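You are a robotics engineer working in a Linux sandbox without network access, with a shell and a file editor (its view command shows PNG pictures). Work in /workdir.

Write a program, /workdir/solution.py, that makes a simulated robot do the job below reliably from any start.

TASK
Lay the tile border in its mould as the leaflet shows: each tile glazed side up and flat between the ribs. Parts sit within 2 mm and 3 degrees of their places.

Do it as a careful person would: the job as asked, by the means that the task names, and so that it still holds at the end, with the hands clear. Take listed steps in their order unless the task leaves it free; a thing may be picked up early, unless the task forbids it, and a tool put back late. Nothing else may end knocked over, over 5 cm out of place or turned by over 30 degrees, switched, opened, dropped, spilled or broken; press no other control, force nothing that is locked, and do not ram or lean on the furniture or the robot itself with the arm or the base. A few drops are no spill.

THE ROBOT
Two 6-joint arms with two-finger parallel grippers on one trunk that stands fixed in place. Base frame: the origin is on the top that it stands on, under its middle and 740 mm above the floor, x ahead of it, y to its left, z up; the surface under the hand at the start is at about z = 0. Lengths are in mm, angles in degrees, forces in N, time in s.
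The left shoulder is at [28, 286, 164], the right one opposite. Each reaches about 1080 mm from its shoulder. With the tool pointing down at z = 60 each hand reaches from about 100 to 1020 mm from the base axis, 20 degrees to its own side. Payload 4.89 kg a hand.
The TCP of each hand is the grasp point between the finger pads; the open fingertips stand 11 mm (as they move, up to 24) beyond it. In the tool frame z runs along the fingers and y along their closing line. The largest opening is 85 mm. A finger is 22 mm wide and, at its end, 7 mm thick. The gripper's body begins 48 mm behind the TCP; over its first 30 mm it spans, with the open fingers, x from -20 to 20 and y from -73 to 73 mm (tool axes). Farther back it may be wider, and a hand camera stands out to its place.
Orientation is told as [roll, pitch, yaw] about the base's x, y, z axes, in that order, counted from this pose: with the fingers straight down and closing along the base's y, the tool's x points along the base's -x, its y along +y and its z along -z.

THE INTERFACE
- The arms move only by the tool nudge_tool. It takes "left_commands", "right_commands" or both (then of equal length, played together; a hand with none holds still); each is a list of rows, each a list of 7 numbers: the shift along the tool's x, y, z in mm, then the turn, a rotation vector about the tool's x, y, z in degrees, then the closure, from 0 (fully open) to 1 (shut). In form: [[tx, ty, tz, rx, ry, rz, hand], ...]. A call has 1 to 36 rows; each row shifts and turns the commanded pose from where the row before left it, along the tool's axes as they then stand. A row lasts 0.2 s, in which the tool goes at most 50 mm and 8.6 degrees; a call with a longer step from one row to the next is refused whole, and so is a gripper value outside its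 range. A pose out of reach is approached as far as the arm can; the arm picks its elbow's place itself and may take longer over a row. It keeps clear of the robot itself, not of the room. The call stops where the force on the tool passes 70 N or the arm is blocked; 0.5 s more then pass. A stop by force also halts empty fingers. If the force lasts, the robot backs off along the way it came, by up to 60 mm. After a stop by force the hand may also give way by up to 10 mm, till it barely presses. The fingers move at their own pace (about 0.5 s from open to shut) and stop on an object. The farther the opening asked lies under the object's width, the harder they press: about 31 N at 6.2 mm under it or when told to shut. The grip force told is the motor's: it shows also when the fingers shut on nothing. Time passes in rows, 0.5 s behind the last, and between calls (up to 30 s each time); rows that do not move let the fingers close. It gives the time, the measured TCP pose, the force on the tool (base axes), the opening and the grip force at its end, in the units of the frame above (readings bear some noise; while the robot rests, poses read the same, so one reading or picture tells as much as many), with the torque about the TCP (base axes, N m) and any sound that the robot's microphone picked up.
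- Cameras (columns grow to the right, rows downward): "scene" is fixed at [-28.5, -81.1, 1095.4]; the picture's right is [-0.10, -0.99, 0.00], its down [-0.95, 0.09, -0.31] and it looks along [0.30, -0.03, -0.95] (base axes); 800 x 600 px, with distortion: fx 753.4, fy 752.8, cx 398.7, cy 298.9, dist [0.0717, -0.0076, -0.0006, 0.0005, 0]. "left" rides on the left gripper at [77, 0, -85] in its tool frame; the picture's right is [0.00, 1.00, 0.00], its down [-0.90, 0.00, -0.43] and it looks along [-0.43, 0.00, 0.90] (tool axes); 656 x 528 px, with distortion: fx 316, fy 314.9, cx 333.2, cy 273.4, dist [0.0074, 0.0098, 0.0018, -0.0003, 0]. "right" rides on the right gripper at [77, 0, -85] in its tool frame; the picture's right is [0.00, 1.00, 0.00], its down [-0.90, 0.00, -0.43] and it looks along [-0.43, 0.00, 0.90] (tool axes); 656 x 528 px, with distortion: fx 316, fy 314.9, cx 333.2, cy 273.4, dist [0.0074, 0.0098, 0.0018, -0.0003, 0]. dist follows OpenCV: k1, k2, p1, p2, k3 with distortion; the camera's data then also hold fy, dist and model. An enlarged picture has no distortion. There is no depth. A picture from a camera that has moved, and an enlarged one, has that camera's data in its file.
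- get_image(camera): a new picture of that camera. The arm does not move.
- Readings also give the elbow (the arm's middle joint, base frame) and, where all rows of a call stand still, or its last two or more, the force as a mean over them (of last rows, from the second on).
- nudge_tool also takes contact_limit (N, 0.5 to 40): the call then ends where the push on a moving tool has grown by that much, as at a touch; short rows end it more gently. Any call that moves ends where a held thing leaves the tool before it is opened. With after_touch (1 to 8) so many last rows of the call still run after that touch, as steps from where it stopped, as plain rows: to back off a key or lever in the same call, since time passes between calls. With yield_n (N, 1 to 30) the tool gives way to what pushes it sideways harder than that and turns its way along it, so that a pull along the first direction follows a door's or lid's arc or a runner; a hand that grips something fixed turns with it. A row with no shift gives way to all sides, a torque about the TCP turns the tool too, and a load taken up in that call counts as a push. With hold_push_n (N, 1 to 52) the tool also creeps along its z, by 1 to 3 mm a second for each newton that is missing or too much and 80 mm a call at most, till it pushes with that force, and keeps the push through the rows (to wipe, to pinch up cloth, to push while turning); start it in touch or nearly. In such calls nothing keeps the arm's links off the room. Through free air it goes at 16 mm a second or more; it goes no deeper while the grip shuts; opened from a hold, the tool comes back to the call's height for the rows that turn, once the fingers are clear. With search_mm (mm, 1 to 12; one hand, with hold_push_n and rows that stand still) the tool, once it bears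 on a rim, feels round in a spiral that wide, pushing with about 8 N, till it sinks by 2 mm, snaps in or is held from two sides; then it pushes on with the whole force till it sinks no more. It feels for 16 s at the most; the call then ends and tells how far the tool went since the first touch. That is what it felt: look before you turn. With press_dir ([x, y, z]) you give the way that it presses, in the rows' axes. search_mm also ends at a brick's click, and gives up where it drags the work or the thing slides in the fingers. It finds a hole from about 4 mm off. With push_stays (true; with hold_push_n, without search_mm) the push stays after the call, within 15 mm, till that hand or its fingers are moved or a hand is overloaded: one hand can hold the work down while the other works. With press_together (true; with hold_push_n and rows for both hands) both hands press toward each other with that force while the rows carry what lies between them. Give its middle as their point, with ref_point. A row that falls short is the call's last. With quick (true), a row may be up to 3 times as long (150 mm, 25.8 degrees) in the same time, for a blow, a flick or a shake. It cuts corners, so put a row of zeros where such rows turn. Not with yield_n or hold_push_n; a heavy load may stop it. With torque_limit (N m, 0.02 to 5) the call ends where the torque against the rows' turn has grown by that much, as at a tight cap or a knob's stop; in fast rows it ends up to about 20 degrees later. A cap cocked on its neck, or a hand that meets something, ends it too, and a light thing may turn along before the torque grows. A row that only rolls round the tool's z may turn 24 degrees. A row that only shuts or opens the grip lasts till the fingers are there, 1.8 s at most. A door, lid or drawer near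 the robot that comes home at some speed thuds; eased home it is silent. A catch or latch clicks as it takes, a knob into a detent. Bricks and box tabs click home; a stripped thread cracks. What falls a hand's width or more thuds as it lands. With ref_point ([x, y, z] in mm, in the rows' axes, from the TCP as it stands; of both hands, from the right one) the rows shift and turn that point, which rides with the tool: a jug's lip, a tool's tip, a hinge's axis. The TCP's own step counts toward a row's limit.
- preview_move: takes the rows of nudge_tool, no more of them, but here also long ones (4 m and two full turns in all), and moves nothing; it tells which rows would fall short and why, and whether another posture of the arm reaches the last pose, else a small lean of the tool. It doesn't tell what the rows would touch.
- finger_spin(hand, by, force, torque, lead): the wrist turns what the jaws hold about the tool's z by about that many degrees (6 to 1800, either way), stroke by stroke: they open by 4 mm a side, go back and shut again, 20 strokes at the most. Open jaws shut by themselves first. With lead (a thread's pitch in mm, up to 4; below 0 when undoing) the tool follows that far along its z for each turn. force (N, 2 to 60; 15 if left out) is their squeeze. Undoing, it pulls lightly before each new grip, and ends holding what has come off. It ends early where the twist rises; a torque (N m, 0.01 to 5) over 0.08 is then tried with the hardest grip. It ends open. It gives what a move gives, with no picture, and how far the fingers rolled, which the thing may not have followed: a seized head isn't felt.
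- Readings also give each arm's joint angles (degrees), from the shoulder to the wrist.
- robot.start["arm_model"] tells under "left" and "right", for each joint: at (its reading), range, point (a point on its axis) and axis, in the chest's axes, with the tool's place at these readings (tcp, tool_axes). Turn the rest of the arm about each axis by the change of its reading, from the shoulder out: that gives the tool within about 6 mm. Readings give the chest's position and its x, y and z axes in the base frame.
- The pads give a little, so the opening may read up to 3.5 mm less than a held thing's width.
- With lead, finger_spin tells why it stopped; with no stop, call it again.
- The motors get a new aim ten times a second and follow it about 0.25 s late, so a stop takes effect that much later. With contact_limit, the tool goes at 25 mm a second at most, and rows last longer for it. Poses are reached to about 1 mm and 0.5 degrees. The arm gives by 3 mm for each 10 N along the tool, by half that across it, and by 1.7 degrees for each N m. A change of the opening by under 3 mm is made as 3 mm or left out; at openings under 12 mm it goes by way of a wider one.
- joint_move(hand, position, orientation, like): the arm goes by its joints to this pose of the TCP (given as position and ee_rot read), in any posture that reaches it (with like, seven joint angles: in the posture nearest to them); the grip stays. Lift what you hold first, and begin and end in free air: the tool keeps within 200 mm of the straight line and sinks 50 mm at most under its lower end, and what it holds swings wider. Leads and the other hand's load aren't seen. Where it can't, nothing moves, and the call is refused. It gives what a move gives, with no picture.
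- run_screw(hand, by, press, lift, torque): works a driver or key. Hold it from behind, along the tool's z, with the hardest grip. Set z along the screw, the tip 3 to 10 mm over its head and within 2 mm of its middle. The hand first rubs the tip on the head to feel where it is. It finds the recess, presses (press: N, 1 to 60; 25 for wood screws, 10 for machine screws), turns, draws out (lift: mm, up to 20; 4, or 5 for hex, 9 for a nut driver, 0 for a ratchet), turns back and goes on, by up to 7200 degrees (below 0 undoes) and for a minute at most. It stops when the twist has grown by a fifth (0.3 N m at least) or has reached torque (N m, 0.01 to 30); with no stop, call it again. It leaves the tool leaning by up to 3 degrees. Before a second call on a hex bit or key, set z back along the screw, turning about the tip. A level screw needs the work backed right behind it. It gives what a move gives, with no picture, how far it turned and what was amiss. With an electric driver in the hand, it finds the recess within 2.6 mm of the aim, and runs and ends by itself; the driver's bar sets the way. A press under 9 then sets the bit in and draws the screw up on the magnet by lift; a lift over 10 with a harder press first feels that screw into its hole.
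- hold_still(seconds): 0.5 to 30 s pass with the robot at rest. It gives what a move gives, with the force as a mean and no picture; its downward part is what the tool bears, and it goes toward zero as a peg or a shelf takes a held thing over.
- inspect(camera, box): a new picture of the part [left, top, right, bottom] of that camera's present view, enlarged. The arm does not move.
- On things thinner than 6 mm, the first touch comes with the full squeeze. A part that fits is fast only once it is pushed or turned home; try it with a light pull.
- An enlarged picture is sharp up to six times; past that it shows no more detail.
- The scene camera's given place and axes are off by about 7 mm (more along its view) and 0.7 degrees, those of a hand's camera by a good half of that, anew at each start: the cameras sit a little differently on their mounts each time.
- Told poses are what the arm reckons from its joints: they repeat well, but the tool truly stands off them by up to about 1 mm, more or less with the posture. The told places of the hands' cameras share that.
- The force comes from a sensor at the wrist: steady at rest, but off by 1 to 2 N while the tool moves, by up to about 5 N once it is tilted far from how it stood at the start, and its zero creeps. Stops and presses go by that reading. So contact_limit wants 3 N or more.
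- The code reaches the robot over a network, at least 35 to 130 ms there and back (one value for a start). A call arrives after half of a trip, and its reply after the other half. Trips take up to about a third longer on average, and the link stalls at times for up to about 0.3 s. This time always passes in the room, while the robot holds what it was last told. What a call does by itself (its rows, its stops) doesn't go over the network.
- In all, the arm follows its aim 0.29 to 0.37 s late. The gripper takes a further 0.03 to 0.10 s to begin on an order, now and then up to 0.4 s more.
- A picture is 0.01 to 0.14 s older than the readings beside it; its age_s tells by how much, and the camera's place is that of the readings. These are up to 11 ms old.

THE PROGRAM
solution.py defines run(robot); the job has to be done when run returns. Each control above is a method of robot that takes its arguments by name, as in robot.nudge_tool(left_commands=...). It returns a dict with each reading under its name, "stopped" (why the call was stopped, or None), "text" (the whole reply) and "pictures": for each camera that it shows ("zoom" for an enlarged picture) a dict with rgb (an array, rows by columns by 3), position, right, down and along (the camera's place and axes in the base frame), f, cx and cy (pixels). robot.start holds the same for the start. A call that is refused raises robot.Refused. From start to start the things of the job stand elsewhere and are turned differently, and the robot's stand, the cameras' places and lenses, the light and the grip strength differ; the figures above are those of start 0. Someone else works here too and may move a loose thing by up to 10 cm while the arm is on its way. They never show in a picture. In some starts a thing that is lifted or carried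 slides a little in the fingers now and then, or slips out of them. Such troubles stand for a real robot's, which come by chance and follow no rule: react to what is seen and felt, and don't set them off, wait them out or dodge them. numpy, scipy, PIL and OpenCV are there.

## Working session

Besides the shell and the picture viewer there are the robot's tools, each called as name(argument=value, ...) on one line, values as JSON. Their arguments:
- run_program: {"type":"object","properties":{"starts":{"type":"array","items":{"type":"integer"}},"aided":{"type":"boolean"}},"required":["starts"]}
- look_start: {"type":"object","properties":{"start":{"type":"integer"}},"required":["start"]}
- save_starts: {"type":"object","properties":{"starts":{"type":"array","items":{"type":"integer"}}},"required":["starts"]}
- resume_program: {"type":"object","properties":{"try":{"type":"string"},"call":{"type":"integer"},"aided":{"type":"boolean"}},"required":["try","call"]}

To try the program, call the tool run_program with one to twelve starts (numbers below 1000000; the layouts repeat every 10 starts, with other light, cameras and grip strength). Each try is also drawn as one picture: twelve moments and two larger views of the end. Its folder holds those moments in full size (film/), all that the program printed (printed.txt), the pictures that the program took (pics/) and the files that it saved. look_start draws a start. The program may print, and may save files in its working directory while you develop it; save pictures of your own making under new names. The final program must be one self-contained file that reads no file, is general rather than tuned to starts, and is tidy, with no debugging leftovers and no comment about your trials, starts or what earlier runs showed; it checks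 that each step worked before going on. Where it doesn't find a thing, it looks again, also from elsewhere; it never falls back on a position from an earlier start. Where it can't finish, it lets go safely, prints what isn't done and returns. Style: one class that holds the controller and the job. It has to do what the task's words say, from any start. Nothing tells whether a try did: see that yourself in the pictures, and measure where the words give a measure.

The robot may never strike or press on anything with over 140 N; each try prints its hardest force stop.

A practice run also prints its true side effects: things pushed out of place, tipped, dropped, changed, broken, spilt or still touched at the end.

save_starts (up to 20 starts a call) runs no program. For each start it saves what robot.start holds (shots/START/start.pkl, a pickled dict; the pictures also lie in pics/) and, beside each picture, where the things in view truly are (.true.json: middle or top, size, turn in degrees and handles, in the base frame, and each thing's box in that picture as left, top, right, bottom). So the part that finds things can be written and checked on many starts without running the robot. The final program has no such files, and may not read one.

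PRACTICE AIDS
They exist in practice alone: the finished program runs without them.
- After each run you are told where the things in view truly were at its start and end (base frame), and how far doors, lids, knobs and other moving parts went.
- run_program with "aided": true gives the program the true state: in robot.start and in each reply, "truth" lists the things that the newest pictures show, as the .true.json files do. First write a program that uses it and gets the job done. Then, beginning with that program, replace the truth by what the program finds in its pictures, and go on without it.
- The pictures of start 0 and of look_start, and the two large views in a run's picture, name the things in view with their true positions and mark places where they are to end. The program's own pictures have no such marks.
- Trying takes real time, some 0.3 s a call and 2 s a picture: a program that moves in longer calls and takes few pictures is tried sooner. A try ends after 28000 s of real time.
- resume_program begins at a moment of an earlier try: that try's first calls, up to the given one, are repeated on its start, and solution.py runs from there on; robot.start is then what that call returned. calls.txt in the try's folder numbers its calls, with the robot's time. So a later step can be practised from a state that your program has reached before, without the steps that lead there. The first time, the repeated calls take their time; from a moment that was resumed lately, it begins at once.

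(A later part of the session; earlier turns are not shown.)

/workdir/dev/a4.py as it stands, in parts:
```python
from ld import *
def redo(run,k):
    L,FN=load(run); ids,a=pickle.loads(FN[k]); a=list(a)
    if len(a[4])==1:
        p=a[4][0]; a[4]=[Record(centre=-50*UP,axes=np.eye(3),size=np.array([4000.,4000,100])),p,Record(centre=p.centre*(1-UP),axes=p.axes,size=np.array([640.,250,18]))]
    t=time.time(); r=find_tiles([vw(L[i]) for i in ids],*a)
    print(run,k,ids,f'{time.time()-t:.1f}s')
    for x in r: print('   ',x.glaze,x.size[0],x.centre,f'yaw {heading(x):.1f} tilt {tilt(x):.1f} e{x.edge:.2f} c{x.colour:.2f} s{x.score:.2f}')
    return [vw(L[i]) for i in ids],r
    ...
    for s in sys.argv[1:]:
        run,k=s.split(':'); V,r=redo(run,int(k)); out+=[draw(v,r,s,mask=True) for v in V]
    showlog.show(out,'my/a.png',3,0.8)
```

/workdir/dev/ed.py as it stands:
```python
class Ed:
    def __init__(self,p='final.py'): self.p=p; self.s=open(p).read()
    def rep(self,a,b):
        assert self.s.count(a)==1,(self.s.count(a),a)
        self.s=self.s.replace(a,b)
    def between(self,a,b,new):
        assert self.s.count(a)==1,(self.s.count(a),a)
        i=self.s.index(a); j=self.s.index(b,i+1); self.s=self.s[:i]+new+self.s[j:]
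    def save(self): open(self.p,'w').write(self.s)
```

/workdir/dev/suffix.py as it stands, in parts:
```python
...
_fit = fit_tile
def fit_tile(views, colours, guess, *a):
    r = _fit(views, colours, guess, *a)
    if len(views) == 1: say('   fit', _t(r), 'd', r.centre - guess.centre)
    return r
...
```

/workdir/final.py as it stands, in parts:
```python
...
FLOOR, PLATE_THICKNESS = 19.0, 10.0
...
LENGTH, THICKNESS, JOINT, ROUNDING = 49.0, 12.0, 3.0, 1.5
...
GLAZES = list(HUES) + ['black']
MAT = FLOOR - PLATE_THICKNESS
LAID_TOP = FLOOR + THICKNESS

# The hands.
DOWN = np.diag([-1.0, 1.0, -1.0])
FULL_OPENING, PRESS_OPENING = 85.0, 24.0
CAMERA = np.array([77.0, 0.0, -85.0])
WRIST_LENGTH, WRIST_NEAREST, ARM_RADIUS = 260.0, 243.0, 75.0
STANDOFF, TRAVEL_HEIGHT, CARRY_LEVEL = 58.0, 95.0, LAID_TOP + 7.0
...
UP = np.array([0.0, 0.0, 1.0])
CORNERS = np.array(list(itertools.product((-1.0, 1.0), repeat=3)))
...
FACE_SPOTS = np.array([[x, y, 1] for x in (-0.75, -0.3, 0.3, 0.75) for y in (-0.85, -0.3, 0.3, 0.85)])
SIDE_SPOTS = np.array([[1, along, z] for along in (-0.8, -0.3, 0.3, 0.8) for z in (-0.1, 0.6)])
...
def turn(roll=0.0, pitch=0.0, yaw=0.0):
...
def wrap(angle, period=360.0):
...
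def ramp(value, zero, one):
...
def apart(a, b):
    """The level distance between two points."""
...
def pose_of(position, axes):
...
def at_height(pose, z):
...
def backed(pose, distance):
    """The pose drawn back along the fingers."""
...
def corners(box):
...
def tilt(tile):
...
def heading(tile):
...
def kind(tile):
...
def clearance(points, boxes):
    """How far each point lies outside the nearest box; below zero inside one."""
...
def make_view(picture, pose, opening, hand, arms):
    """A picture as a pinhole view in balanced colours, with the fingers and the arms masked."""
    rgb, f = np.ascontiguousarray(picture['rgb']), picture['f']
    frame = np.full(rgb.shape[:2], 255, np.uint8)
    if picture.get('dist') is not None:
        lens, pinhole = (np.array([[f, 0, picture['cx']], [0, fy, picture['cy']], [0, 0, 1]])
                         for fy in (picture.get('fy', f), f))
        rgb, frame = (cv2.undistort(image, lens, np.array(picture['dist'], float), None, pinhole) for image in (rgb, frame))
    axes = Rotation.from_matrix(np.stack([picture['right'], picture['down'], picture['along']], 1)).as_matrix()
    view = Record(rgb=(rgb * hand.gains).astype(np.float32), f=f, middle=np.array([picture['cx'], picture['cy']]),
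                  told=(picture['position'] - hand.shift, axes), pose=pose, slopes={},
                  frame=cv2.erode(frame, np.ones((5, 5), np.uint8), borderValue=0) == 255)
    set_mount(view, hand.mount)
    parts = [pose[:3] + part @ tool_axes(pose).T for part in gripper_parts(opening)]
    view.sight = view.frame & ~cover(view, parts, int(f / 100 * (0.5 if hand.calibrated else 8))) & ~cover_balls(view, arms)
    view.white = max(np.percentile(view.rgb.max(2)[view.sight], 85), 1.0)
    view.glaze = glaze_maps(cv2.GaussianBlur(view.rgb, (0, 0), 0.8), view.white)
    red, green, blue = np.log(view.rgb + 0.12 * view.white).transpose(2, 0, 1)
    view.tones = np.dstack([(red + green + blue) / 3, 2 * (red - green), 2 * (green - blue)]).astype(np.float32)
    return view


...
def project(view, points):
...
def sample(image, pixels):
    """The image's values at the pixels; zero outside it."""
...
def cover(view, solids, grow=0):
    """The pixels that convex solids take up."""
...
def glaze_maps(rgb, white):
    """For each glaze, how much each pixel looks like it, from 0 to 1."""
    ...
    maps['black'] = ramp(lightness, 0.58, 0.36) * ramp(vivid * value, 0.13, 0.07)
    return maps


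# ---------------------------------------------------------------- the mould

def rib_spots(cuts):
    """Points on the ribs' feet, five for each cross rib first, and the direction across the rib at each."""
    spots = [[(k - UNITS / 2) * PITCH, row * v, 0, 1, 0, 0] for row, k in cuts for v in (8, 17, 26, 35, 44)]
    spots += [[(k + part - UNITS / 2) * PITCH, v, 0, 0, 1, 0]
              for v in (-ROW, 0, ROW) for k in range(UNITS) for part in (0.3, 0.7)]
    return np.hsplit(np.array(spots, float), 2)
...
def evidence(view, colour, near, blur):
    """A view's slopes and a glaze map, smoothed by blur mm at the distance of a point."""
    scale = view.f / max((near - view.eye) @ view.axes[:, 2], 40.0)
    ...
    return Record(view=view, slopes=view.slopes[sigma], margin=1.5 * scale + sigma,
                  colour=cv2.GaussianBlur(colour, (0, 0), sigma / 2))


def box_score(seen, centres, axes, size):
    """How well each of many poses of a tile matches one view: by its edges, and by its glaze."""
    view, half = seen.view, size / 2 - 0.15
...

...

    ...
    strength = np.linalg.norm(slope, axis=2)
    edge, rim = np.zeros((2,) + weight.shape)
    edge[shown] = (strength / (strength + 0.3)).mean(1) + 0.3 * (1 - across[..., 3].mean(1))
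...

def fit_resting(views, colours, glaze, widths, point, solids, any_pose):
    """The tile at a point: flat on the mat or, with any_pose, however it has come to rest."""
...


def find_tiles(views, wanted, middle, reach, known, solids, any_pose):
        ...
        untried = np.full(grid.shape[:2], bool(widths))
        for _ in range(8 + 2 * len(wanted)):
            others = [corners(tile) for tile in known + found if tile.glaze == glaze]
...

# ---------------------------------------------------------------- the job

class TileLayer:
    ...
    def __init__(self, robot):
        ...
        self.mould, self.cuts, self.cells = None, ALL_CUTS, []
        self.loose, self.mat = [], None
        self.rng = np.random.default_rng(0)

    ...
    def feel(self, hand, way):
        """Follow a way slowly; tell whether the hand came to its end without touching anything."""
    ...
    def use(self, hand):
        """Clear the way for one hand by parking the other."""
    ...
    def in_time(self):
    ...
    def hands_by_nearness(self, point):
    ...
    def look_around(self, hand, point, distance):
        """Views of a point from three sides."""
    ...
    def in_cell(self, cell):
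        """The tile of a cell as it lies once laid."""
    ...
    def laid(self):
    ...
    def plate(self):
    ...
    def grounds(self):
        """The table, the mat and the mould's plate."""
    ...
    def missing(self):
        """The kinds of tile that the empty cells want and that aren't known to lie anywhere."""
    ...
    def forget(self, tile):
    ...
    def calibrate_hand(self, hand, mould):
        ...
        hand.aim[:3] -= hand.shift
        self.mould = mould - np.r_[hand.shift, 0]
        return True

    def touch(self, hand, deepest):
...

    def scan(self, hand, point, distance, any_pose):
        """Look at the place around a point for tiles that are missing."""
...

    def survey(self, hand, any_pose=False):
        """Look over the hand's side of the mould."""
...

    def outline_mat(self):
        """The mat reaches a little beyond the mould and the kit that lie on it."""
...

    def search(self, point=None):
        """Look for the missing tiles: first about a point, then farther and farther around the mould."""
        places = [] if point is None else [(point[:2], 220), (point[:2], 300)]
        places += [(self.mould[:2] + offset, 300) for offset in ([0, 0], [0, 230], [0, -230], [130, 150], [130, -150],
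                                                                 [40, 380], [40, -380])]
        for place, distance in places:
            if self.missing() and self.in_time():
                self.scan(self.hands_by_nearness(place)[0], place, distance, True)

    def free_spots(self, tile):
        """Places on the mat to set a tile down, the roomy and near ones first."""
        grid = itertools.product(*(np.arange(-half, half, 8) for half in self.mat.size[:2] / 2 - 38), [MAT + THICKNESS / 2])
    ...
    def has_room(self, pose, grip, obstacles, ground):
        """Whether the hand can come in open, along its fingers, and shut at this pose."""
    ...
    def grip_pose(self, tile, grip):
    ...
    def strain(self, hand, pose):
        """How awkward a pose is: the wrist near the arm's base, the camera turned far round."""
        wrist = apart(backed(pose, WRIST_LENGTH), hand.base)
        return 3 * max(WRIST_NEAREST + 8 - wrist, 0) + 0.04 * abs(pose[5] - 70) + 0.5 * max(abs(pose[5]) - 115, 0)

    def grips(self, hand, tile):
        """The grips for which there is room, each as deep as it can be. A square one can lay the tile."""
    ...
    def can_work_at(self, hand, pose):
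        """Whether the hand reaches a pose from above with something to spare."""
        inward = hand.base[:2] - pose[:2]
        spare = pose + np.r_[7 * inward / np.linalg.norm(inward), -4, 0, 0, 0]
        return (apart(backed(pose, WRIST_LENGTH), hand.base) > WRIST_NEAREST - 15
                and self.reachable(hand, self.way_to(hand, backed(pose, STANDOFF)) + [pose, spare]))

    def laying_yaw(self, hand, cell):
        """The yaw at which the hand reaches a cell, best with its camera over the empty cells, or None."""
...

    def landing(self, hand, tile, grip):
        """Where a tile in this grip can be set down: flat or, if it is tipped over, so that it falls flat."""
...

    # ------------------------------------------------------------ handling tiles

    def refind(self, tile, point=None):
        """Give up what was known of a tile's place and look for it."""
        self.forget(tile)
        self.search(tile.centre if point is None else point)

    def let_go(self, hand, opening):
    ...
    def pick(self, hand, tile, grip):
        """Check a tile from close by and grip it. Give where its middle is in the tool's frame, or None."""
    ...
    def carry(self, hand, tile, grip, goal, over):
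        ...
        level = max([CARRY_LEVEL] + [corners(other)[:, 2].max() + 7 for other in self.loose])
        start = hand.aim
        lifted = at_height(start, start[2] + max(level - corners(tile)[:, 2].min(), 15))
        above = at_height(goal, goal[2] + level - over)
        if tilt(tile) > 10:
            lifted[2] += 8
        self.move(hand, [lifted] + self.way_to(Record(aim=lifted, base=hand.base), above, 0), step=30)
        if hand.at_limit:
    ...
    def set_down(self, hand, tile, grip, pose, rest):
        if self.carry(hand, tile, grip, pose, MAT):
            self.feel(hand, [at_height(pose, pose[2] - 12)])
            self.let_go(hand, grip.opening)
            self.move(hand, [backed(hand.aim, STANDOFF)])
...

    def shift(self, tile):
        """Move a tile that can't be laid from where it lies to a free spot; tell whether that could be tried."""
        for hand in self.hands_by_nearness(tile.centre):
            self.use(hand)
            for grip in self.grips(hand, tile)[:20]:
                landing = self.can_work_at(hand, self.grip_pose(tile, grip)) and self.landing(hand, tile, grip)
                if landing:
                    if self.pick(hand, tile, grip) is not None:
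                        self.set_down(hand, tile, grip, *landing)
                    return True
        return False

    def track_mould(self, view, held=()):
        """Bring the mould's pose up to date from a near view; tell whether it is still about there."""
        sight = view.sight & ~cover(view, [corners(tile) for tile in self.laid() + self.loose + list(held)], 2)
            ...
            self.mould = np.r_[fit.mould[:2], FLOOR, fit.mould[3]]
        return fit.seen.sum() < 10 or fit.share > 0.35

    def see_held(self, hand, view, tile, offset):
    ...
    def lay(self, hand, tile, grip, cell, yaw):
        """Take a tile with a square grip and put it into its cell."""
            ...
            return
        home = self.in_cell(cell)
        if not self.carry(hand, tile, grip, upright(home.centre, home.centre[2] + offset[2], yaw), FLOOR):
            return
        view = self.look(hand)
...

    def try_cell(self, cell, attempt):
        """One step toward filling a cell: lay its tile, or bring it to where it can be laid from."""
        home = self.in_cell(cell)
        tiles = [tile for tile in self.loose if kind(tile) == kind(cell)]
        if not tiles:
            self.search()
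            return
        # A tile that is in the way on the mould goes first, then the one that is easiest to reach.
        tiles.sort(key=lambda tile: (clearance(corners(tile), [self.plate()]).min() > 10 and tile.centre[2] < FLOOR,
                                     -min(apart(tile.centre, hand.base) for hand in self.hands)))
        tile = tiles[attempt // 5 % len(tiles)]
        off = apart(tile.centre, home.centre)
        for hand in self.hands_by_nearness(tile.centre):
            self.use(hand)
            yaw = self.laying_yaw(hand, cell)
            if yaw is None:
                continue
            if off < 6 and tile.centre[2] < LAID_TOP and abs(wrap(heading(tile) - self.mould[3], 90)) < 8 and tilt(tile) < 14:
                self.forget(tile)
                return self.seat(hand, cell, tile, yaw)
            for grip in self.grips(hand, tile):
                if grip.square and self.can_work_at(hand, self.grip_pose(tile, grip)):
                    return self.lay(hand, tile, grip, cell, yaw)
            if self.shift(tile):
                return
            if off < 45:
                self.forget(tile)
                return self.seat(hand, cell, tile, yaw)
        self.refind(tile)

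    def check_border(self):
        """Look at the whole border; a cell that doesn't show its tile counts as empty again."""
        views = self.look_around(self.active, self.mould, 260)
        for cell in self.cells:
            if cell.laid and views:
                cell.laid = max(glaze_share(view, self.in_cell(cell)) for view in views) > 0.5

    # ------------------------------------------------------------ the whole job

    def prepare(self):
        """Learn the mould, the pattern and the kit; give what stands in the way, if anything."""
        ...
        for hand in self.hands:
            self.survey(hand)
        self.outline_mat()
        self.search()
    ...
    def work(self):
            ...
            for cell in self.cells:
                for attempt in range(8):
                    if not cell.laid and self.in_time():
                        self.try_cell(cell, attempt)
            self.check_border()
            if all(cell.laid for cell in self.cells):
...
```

View /workdir/my/a.png

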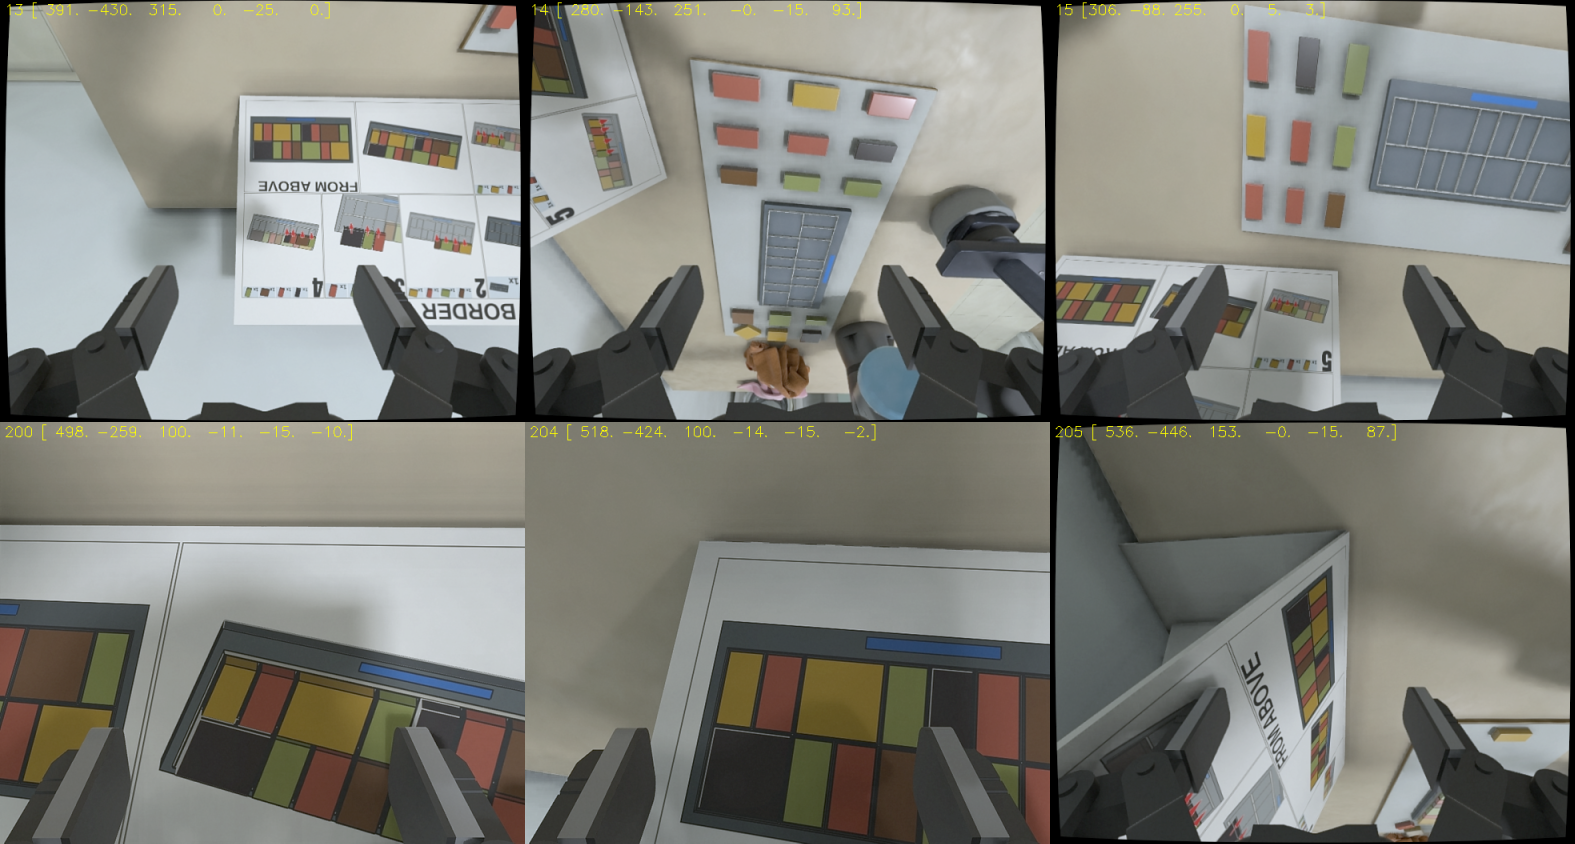

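View /workdir/runs/011_start15/film.png

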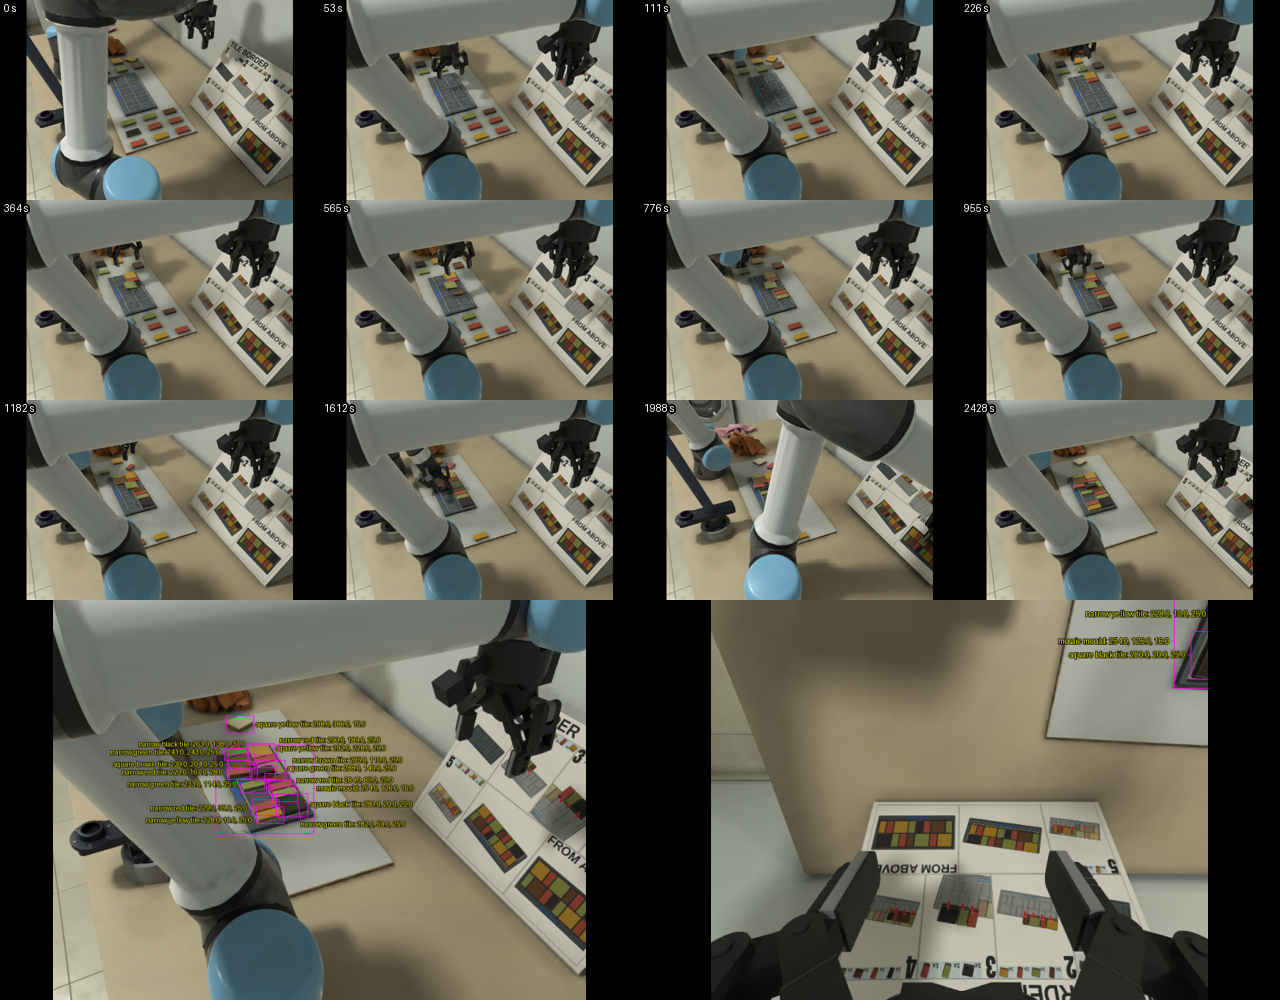

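```bash
cd /workdir && cat > dev/e22.py <<'EOF'
import sys; sys.path.insert(0,'dev')
from ed import Ed
e=Ed()
e.rep("""LAID_TOP = FLOOR + THICKNESS
""","""LAID_TOP = FLOOR + THICKNESS

# The stances that a tile is sought in: its roll and pitch, and how far it may lean from that.
FLAT = [(0, 0, 0)]
FALLEN = [(0, 0, 0), (0, 0, 12), (0, 0, 55), (0, 90, 20), (90, 0, 10)]
FACE_DOWN = [(0, 180, 0), (0, 180, 12), (0, 180, 50)]
""")
e.rep("""    view.glaze = glaze_maps(cv2.GaussianBlur(view.rgb, (0, 0), 0.8), view.white)
""","""    soft = cv2.GaussianBlur(view.rgb, (0, 0), 0.8)
    view.glaze, view.biscuit = glaze_maps(soft, view.white), biscuit_map(soft, view.white)
""")
e.rep("""    return maps

""","""    return maps


def biscuit_map(rgb, white):
    \"\"\"How much each pixel looks like a tile's bare underside, which is light and a little warm.\"\"\"
    red, green, blue = np.log(rgb + 3).transpose(2, 0, 1)
    return (ramp(abs(red - blue - 0.11), 0.13, 0.07) * ramp(abs(red - green - 0.02), 0.1, 0.05)
            * ramp(rgb.max(2) / white, 0.35, 0.55)).astype(np.float32)

""")
e.rep('''    """A view's slopes and a glaze map, smoothed by blur mm at the distance of a point."""''','''    """A view's slopes, a glaze map and its biscuit map, smoothed by blur mm at the distance of a point."""''')
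e.rep("colour=cv2.GaussianBlur(colour, (0, 0), sigma / 2))","colours=cv2.GaussianBlur(np.dstack([colour, view.biscuit]), (0, 0), sigma / 2))")
e.rep("by its edges, and by its glaze.","by its edges, and by its colours.")
e.between("    edge, rim = np.zeros((2,) + weight.shape)","def fit_tile(","""    edge, rim = np.zeros(weight.shape), np.zeros(weight.shape + (2,))
    edge[shown] = (strength / (strength + 0.3)).mean(1) + 0.3 * (1 - across[..., 3].mean(1))
    rim[shown] = sample(seen.colours, points + normal * seen.margin).mean(1)
    outline = (length * (fronts == 1))[..., None]
    around = (rim * outline).sum(1) / outline.sum(1)

    # Each face in view should show glaze, or biscuit if it is the underside, and the surroundings should not.
    faces = np.stack([sample(seen.colours, pixels(spots * half * np.where(way > 0, np.sign(eye), 1)[:, None])).mean(1) - around
                      for spots, way in zip((SIDE_SPOTS, SIDE_SPOTS[:, [1, 0, 2]], FACE_SPOTS), np.eye(3))], 1)
    faces = np.where((eye < 0) & (UP > 0), faces[..., 1], faces[..., 0])
    return np.average(edge, 1, weight * length), np.average(faces, 1, eye ** 2 / size)


""")
e.between("def fit_resting(","# ---------------------------------------------------------------- the job","""def fit_resting(views, colours, glaze, widths, point, solids, stances):
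    \"\"\"The tile at a point, in the width and stance that fit best; plain flat is the likeliest.\"\"\"
    solids = [box for box in solids if clearance(point, [box]) < 60]
    fits = []
    for width, (roll, pitch, lean) in itertools.product(widths, stances):
        guess = Record(centre=np.r_[point[:2], FLOOR + 4 if lean else MAT + THICKNESS / 2], axes=turn(roll, pitch),
                       size=np.array([width, LENGTH, THICKNESS]), glaze=glaze)
        spin = 180 if 90 in (roll, pitch) else 92
        spread, count = ((20, 20, 20, lean, lean, spin), 3000) if lean else ((18, 18, 0, 0, 0, spin), 1000)
        fit = fit_tile(views, colours, guess, spread, count, solids)
        fits.append((fit.score - 0.03 * bool(lean), fit))
    return max(fits, key=lambda pair: pair[0])[1]


def find_tiles(views, wanted, grid, bar, known, solids, stances):
    \"\"\"The tiles of the wanted kinds, other than the known ones; bar is the score to reach at each grid point.\"\"\"
    pixels = [project(view, grid) for view in views]
    seen = sum(sample(view.sight, at) for view, at in zip(views, pixels))
    found = []
    for glaze in GLAZES:
        widths = sorted({width for name, width in wanted if name == glaze})
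        signs = [view.biscuit if stances is FACE_DOWN else view.glaze[glaze] for view in views]
        untried = np.isfinite(bar) & bool(widths)
        for _ in range(4 + 2 * len(wanted)):
            others = [corners(tile) for tile in known + found if tile.glaze == glaze or stances is FACE_DOWN]
            free = [view.sight & ~cover(view, others, 1) for view in views]
            votes = sum(sample(sign * mask, at) for sign, mask, at in zip(signs, free, pixels))
            votes = (votes / np.maximum(seen, 1.5)).astype(np.float32)
            votes = (cv2.GaussianBlur(votes, (0, 0), 3) - cv2.blur(votes, (35, 35))) * untried
            if votes.max() < (0.3 if stances is FACE_DOWN else 0.15):
                break
            index = np.unravel_index(votes.argmax(), votes.shape)
            point = grid[index]
            untried &= np.linalg.norm(grid - point, axis=2) > 22
            around = point + CORNERS * [15, 15, 0]
            using = [k for k, view in enumerate(views) if sample(view.sight, project(view, around)).min() > 0.5]
            if len(using) < 2:
                continue
            colours = [np.where(free[k], views[k].glaze[glaze], 0.3 * views[k].glaze[glaze]) for k in using]
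            tile = fit_resting([views[k] for k in using], colours, glaze, widths, point, solids + known + found, stances)
            if tile.edge > 0.36 and tile.colour > 0.3 and tile.score > bar[index]:
                found.append(tile)
    found.sort(key=lambda tile: -tile.score)
    return [tile for k, tile in enumerate(found) if list(map(kind, found[:k])).count(kind(tile)) < wanted.count(kind(tile))]


""")
e.rep("for _ in range(4 + 2 * len(wanted)):","for _ in range(8 + 2 * len(wanted)):")
e.between("    def scan(self, hand, point, distance, any_pose):","    def outline_mat","""    def off_mat(self, points):
        return clearance(points * (1 - UP), [self.mat]) if self.mat else np.zeros(points.shape[:-1])

    def scan(self, hand, point, distance, *stance_lists):
        \"\"\"Look at the place around a point for tiles that are missing. A find off the mat has to be a sure one.\"\"\"
        views = self.look_around(hand, point, distance)
        spans = (np.arange(middle - share * distance, middle + share * distance, 3.0) for middle, share in zip(point, (0.6, 0.7)))
        grid = np.stack(np.meshgrid(*spans, [FLOOR + 4]), -1)[:, :, 0]
        beyond = self.off_mat(grid)
        for stances in stance_lists:
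            if len(views) > 1 and self.missing():
                bar = (np.where(beyond < 10, 0.8, np.inf) if stances is FACE_DOWN
                       else np.select([beyond < 25, beyond < 70], [0.7, 0.95], np.inf))
                self.loose += find_tiles(views, self.missing(), grid, bar, self.laid() + self.loose, self.grounds(), stances)

""")
e.rep("""            self.survey(hand)
""","""            self.scan(hand, self.mould[:2] + [15, hand.side * 215], 330, FLAT)
""")
e.between("    def search(self, point=None):","    def free_spots","""    def search(self, point=None):
        \"\"\"Look for the missing tiles: first about a point, then farther and farther around the mould.\"\"\"
        places = [] if point is None else [(point[:2], 220), (point[:2], 300)]
        places += [(self.mould[:2] + offset, 300) for offset in ([0, 0], [0, 230], [0, -230], [110, 150], [110, -150],
                                                                 [40, 350], [40, -350])]
        for place, distance in places:
            if len(self.missing()) > (0 if point is None else self.lost) and self.in_time():
                self.scan(self.hands_by_nearness(place)[0], place, distance, FALLEN, FACE_DOWN)
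        self.lost = len(self.missing())

""")
e.rep("""        self.loose, self.mat = [], None
""","""        self.loose, self.lost, self.mat, self.just_sighted = [], 0, None, False
""")
e.rep("""        return (apart(backed(pose, WRIST_LENGTH), hand.base) > WRIST_NEAREST - 15
""","""        wrist = backed(pose, WRIST_LENGTH)[:3]
        return (apart(wrist, hand.base) > WRIST_NEAREST - 15 and self.off_mat(wrist) < 105
""")
e.rep('''"""Whether the hand reaches a pose from above with something to spare."""''','''"""Whether the hand reaches a pose from above with something to spare, its wrist staying near the mat."""''')
e.between("    def landing(self, hand, tile, grip):","    # ------------------------------------------------------------ handling tiles","""    def landing(self, hand, tile, grip, stance=0):
        \"\"\"The pose at which a tile in this grip can be set down, and how it then rests, or None.

        The stance is its tilt at rest: 0 for glazed side up, 90 for on its side, 180 for face down.
        A tile that is being turned may be let go somewhat short of that, and then falls the rest of the way.
        \"\"\"
        slacks = (0,) if abs(tilt(tile) - stance) < 45 else (0, 10, -10) if stance else (0, 20, -20, 40, -40)
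        obstacles, now, options = self.obstacles(tile), self.grip_pose(tile, grip), []
        for spot, angle, slack in itertools.product(self.free_spots(tile), {stance, wrap(-stance)}, slacks):
            resting, tipped = Rotation.from_rotvec(np.outer([angle, angle + slack], grip.axes[:, 1]), degrees=True).as_matrix()
            if (tipped @ grip.axes)[2, 2] > -0.6:
                continue
            for twist in (0, 45, -45, 90, -90):
                about = turn(yaw=wrap(now[5] + twist) - pose_of(spot, tipped @ grip.axes)[5])
                rest, held = (Record(centre=np.r_[spot[:2], MAT + abs(axes[2]) @ tile.size / 2], axes=about @ axes,
                                     size=tile.size, glaze=tile.glaze) for axes in (resting, tipped))
                pose = self.grip_pose(held, grip)
                if clearance(corners(rest), obstacles).min() > 4 and self.has_room(pose, grip, obstacles, MAT - 3):
                    cost = self.strain(hand, pose) + 0.3 * (len(options) + abs(slack)) + 0.03 * abs(twist)
                    options.append((cost, pose, rest))
        options.sort(key=lambda option: option[0])
        return next(((pose, rest) for _, pose, rest in options[:8] if self.can_work_at(hand, pose)), None)

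""")
e.rep("""        return 3 * max(WRIST_NEAREST + 8 - wrist, 0) + 0.04 * abs(pose[5] - 70) + 0.5 * max(abs(pose[5]) - 115, 0)
""","""        return (3 * max(WRIST_NEAREST + 8 - apart(wrist, hand.base), 0) + 3 * max(self.off_mat(wrist) - 95, 0)
                + 0.04 * abs(pose[5] - 70) + 0.5 * max(abs(pose[5]) - 115, 0))
""")
e.rep("""        wrist = apart(backed(pose, WRIST_LENGTH), hand.base)
""","""        wrist = backed(pose, WRIST_LENGTH)[:3]
""")
e.rep("the wrist near the arm's base, the camera","the wrist near the arm's base or far off the mat, the camera")
e.rep("""        start = hand.aim
        lifted = at_height(start, start[2] + max(level - corners(tile)[:, 2].min(), 15))
        above = at_height(goal, goal[2] + level - over)
        if tilt(tile) > 10:
            lifted[2] += 8
""","""        start, swing = hand.aim, np.interp(tilt(tile), [5, 10, 90], [0, 6, 15])
        lifted = at_height(start, start[2] + max(level - corners(tile)[:, 2].min(), 15) + swing)
        above = at_height(goal, goal[2] + level - over + swing * (over < FLOOR))
""")
e.rep("            self.feel(hand, [at_height(pose, pose[2] - 12)])\n","            self.feel(hand, [at_height(pose, pose[2] - 12)])\n")
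e.between("    def shift(self, tile):","    def track_mould","""    def shift(self, tile):
        \"\"\"Move a tile to a free spot, a quarter turn nearer to glazed side up if it can be; tell whether it was tried.\"\"\"
        quarters = round(tilt(tile) / 90)
        for stance, hand in itertools.product([0, 90, 180][max(quarters - 1, 0):quarters + 1], self.hands_by_nearness(tile.centre)):
            self.use(hand)
            for grip in self.grips(hand, tile)[:20 + 16 * quarters]:
                landing = self.can_work_at(hand, self.grip_pose(tile, grip)) and self.landing(hand, tile, grip, stance)
                if landing:
                    if self.pick(hand, tile, grip) is not None:
                        self.set_down(hand, tile, grip, *landing)
                    return True
        return False

""")
e.rep("""        return fit.seen.sum() < 10 or fit.share > 0.35
""","""        sighted, self.just_sighted = self.just_sighted, False
        return fit.seen.sum() < 10 or fit.share > (0.25 if sighted else 0.55)
""")
e.rep("""            self.mould = mould

    def seat""","""            self.mould, self.just_sighted = mould, True

    def seat""")
e.between("    def try_cell(self, cell, attempt):","    def check_border","""    def try_cell(self, cell, attempt):
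        \"\"\"One step toward filling a cell: clear it, lay its tile, or bring that to where it can be laid from.\"\"\"
        home = self.in_cell(cell)
        strays = [tile for tile in self.loose
                  if kind(tile) != kind(cell) and tile.centre[2] > FLOOR and apart(tile.centre, home.centre) < 70]
        if strays and attempt < 4 and self.shift(strays[0]):
            return
        # A tile that is in the way on the mould goes first, then the one that is easiest to reach.
        tiles = sorted((tile for tile in self.loose if kind(tile) == kind(cell)),
                       key=lambda tile: (clearance(corners(tile), [self.plate()]).min() > 10 and tile.centre[2] < FLOOR,
                                         -min(apart(tile.centre, hand.base) for hand in self.hands)))
        tile = tiles[attempt // 6 % len(tiles)]
        off = apart(tile.centre, home.centre)
        nearly_in = off < 6 and tile.centre[2] < LAID_TOP and abs(wrap(heading(tile) - self.mould[3], 90)) < 8 and tilt(tile) < 14
        for hand in self.hands_by_nearness(tile.centre):
            self.use(hand)
            yaw = self.laying_yaw(hand, cell)
            if yaw is None:
                continue
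            if nearly_in and attempt % 4 < 3:
                return self.seat(hand, cell, tile, yaw)
            for grip in self.grips(hand, tile):
                if grip.square and self.can_work_at(hand, self.grip_pose(tile, grip)):
                    return self.lay(hand, tile, grip, cell, yaw)
            if self.shift(tile):
                return
            if off < 45 and tilt(tile) < 45:
                return self.seat(hand, cell, tile, yaw)
        self.refind(tile)

    def fill(self, cell):
        for attempt in range(10):
            if cell.laid or not self.in_time():
                return
            if kind(cell) not in map(kind, self.loose):
                self.search()
            if kind(cell) not in map(kind, self.loose):
                return
            self.try_cell(cell, attempt)

""")
e.rep("""        home = self.in_cell(cell)
        top = corners(tile)[:, 2].max()
""","""        self.forget(tile)
        home, top = self.in_cell(cell), corners(tile)[:, 2].max()
""")
e.rep("""                for attempt in range(8):
                    if not cell.laid and self.in_time():
                        self.try_cell(cell, attempt)
""","""                self.fill(cell)
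""")
e.save()
EOF
python dev/e22.py && python - <<'EOF'
s=open('/workdir/dev/a4.py').read()
i=s.index("    if len(a[4])==1:"); j=s.index("    t=time.time()")
s=s[:i]+'''    if np.ndim(a[1])==1:
        wanted,middle,reach,known,solids,anyp=a
        grid=np.stack(np.meshgrid(*(np.arange(c - r, c + r, 3.0) for c, r in zip(middle, reach)), [FLOOR + 4]), -1)[:, :, 0]
        beyond=clearance(grid*(1-UP),solids[2:]) if len(solids)>2 else np.zeros(grid.shape[:2])
        bar=np.where(beyond < 10, 0.6, np.inf) if down else np.select([beyond < 25, beyond < 70], [0.7, 0.95], np.inf)
        a=[wanted,grid,bar,known,solids,FACE_DOWN if down else FALLEN if anyp else FLAT]
    elif a[-1]==FACE_DOWN: a[-1]=FACE_DOWN
'''+s[j:]
s=s.replace("def redo(run,k):","def redo(run,k,down=False):").replace("run,k=s.split(':'); V,r=redo(run,int(k))","run,k=s.split(':'); V,r=redo(run,int(k.rstrip('d')),k[-1]=='d')")
open('/workdir/dev/a4.py','w').write(s)
EOF
python dev/a4.py 011_start16:11d 011_start16:12d 011_start17:3d 011_start12:5d 011_start15:30d 011_start15:31d 011_start16:13d 011_start16:14d 011_start16:15d 011_start16:16d 011_start16:17d 011_start16:18d 011_start16:19d 011_start15:38 010_start16:6 011_start16:7 011_start15:13
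```

```text
011_start16 11 [93, 94, 95] 10.2s
    green 23.0 [252.5  178.09  15.  ] yaw -86.4 tilt 180.0 e0.52 c0.92 s1.07
011_start16 12 [96, 97, 98] 22.1s
    green 23.0 [252.38 178.17  15.  ] yaw -86.5 tilt 180.0 e0.53 c0.91 s1.08
011_start17 3 [29, 30, 31] 27.1s
    red 23.0 [ 327.83 -202.2    15.  ] yaw 78.3 tilt 180.0 e0.52 c0.93 s1.08
011_start12 5 [48, 49, 50] 20.5s
    green 23.0 [ 279.63 -148.12   15.  ] yaw 90.7 tilt 180.0 e0.50 c0.92 s1.05
011_start15 30 [175, 176, 177] 18.4s
    yellow 49.0 [298.27 385.42  15.  ] yaw -66.2 tilt 180.0 e0.59 c0.97 s1.17
011_start15 31 [178, 179, 180] 15.1s
    yellow 49.0 [297.94 385.29  15.  ] yaw -66.2 tilt 180.0 e0.59 c0.89 s1.12
011_start16 13 [99, 100, 101] 3.2s
    green 23.0 [252.28 177.61  15.  ] yaw -87.0 tilt 180.0 e0.49 c0.80 s0.97
011_start16 14 [102, 103, 104] 22.7s
    green 23.0 [252.04 178.83  15.  ] yaw -86.4 tilt 180.0 e0.57 c0.92 s1.12
011_start16 15 [105, 106, 107] 2.8s
011_start16 16 [108, 109, 110] 15.6s
    green 23.0 [253.06 178.43  15.  ] yaw -86.4 tilt 180.0 e0.54 c0.85 s1.05
011_start16 17 [111, 112, 113] 10.3s
    green 23.0 [ 412.63 -275.57   10.79] yaw 2.4 tilt 163.0 e0.38 c0.51 s0.69
011_start16 18 [114, 115, 116] 12.5s
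    green 23.0 [252.17 178.86  15.  ] yaw -86.9 tilt 180.0 e0.67 c0.87 s1.19
011_start16 19 [117, 118, 119] 2.7s
011_start15 38 [201, 202, 203] 0.2s
010_start16 6 [58, 59, 60] 5.3s
    green 23.0 [ 165.13 -153.85   19.81] yaw -166.7 tilt 90.9 e0.65 c0.92 s1.20
011_start16 7 [60, 61, 62] 13.2s
011_start15 13 [81, 82, 83] 15.8s
    black 49.0 [213.87 402.81  20.17] yaw -3.1 tilt 14.9 e0.55 c0.86 s1.07
```

```bash
cd /workdir && python - <<'EOF'
import sys; sys.path.insert(0,'dev')
from ed import Ed
e=Ed()
e.rep("""                found.append(tile)
""","""                found.append(tile)
            if sum(tile.glaze == glaze and tile.score > 1 for tile in found) >= [name for name, _ in wanted].count(glaze):
                break
""")
e.save()
EOF
grep -v -E '^   (mv|pic|mould)' runs/011_start16/trace.txt | grep -A22 'CHAOS tumble at .268.6' | cut -c1-170; grep -v -E '^   (mv|pic|mould)' runs/011_start15/trace.txt | grep -A22 'CHAOS tumble at .230.3' | cut -c1-170; python dev/a4.py 011_start16:7 011_start15:13
```

```text
!!! CHAOS tumble at [268.6 172.   67.3   0.   -0.1 107.8] 65.40583816763797
> scan right [280.8 -39.4] 220 True t 465.2
   find 7 [('black', 49)] 10.2s
       TRUE {'name': 'square black tile', 'centre': [264.0, 168.0, 27.0], 'yaw': -172.0, 'tilt': 31, 'foot_top_z': [9.0, 44.0]}
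> scan right [280.8 -39.4] 300 True t 480.3
   find 8 [('black', 49)] 7.0s
       black49 [264.8 167.2  25.7] yaw 5.8 tilt 32.5 e0.63 c0.73
       TRUE {'name': 'square black tile', 'centre': [264.0, 168.0, 27.0], 'yaw': -172.0, 'tilt': 31, 'foot_top_z': [9.0, 44.0]}
< carry False
# call 344
> try_cell cell(black,104.0,26.0) 2 t 503.7
> shift black49 [264.8 167.2  25.7] yaw 5.8 tilt 32.5 e0.63 c0.73 t 514.5
> pick left black49 [264.8 167.2  25.7] yaw 5.8 tilt 32.5 e0.63 c0.73 grip(w49.0 d3 op66.0 sqFalse) t 514.5
   fit black49 [262.9 168.3  25.7] yaw 7.3 tilt 32.5 e0.62 c0.65 d [-1.9  1.1  0. ]
< pick [ 0.5 -0.  18.6]
> set_down left black49 [262.9 168.3  25.7] yaw 7.3 tilt 32.5 e0.63 c0.73 grip(w49.0 d3 op66.0 sqFalse) [266.  211.8  32.4   0.  -17.5  96.2] black49 [265.4 217.3  15. ] 
< carry True
< shift True
# call 359
> try_cell cell(black,104.0,26.0) 3 t 532.5
> lay left black49 [265.4 217.3  15. ] yaw 6.2 tilt 0.0 grip(w49.0 d3 op66.0 sqTrue) cell(black,104.0,26.0) 89.82 t 532.5
> pick left black49 [265.4 217.3  15. ] yaw 6.2 tilt 0.0 grip(w49.0 d3 op66.0 sqTrue) t 532.5
   fit black49 [265.4 215.2  15. ] yaw 5.7 tilt 0.0 e0.65 c0.92 d [-0. -2.  0.]
!!! CHAOS tumble at [230.3 402.2  75.2  -0.1  25.1  -3.6] 55.27298878188189
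> scan left [205.  403.6] 220 True t 785.2
   find 13 [('black', 49)] 9.5s
       black49 [213.9 402.8  20.2] yaw -3.1 tilt 14.9 e0.55 c0.86
       TRUE {'name': 'square black tile', 'centre': [214.0, 403.0, 15.0], 'yaw': -94.0, 'tilt': 0, 'foot_top_z': [9.0, 21.0]}
< carry False
< shift True
# call 501
> try_cell cell(black,104.0,26.0) 1 t 800.8
> shift black49 [213.9 402.8  20.2] yaw -3.1 tilt 14.9 e0.55 c0.86 t 800.8
> pick left black49 [213.9 402.8  20.2] yaw -3.1 tilt 14.9 e0.55 c0.86 grip(w49.0 d1 op66.0 sqFalse) t 800.8
   fit black49 [213.3 402.   20.2] yaw -2.9 tilt 14.9 e0.46 c1.00 d [-0.6 -0.8  0. ]
> refind black49 [213.3 402.   20.2] yaw -2.9 tilt 14.9 e0.55 c0.86 t 825.1
> scan left [213.3 402. ] 220 True t 825.1
   find 14 [('black', 49)] 7.9s
       black49 [212.5 396.3  15. ] yaw -4.6 tilt 0.0 e0.60 c0.68
       TRUE {'name': 'square black tile', 'centre': [212.0, 397.0, 15.0], 'yaw': -95.0, 'tilt': 0, 'foot_top_z': [9.0, 21.0]}
< shift True
# call 529
> try_cell cell(black,104.0,26.0) 2 t 844.9
> shift black49 [212.5 396.3  15. ] yaw -4.6 tilt 0.0 e0.60 c0.68 t 844.9
> pick left black49 [212.5 396.3  15. ] yaw -4.6 tilt 0.0 e0.60 c0.68 grip(w49.0 d2 op66.0 sqFalse) t 844.9
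   fit black49 [211.3 396.5  15. ] yaw -5.3 tilt 0.0 e0.71 c0.99 d [-1.1  0.2  0. ]
011_start16 7 [60, 61, 62] 12.1s
011_start15 13 [81, 82, 83] 3.7s
    black 49.0 [213.87 402.81  20.17] yaw -3.1 tilt 14.9 e0.55 c0.86 s1.07
```

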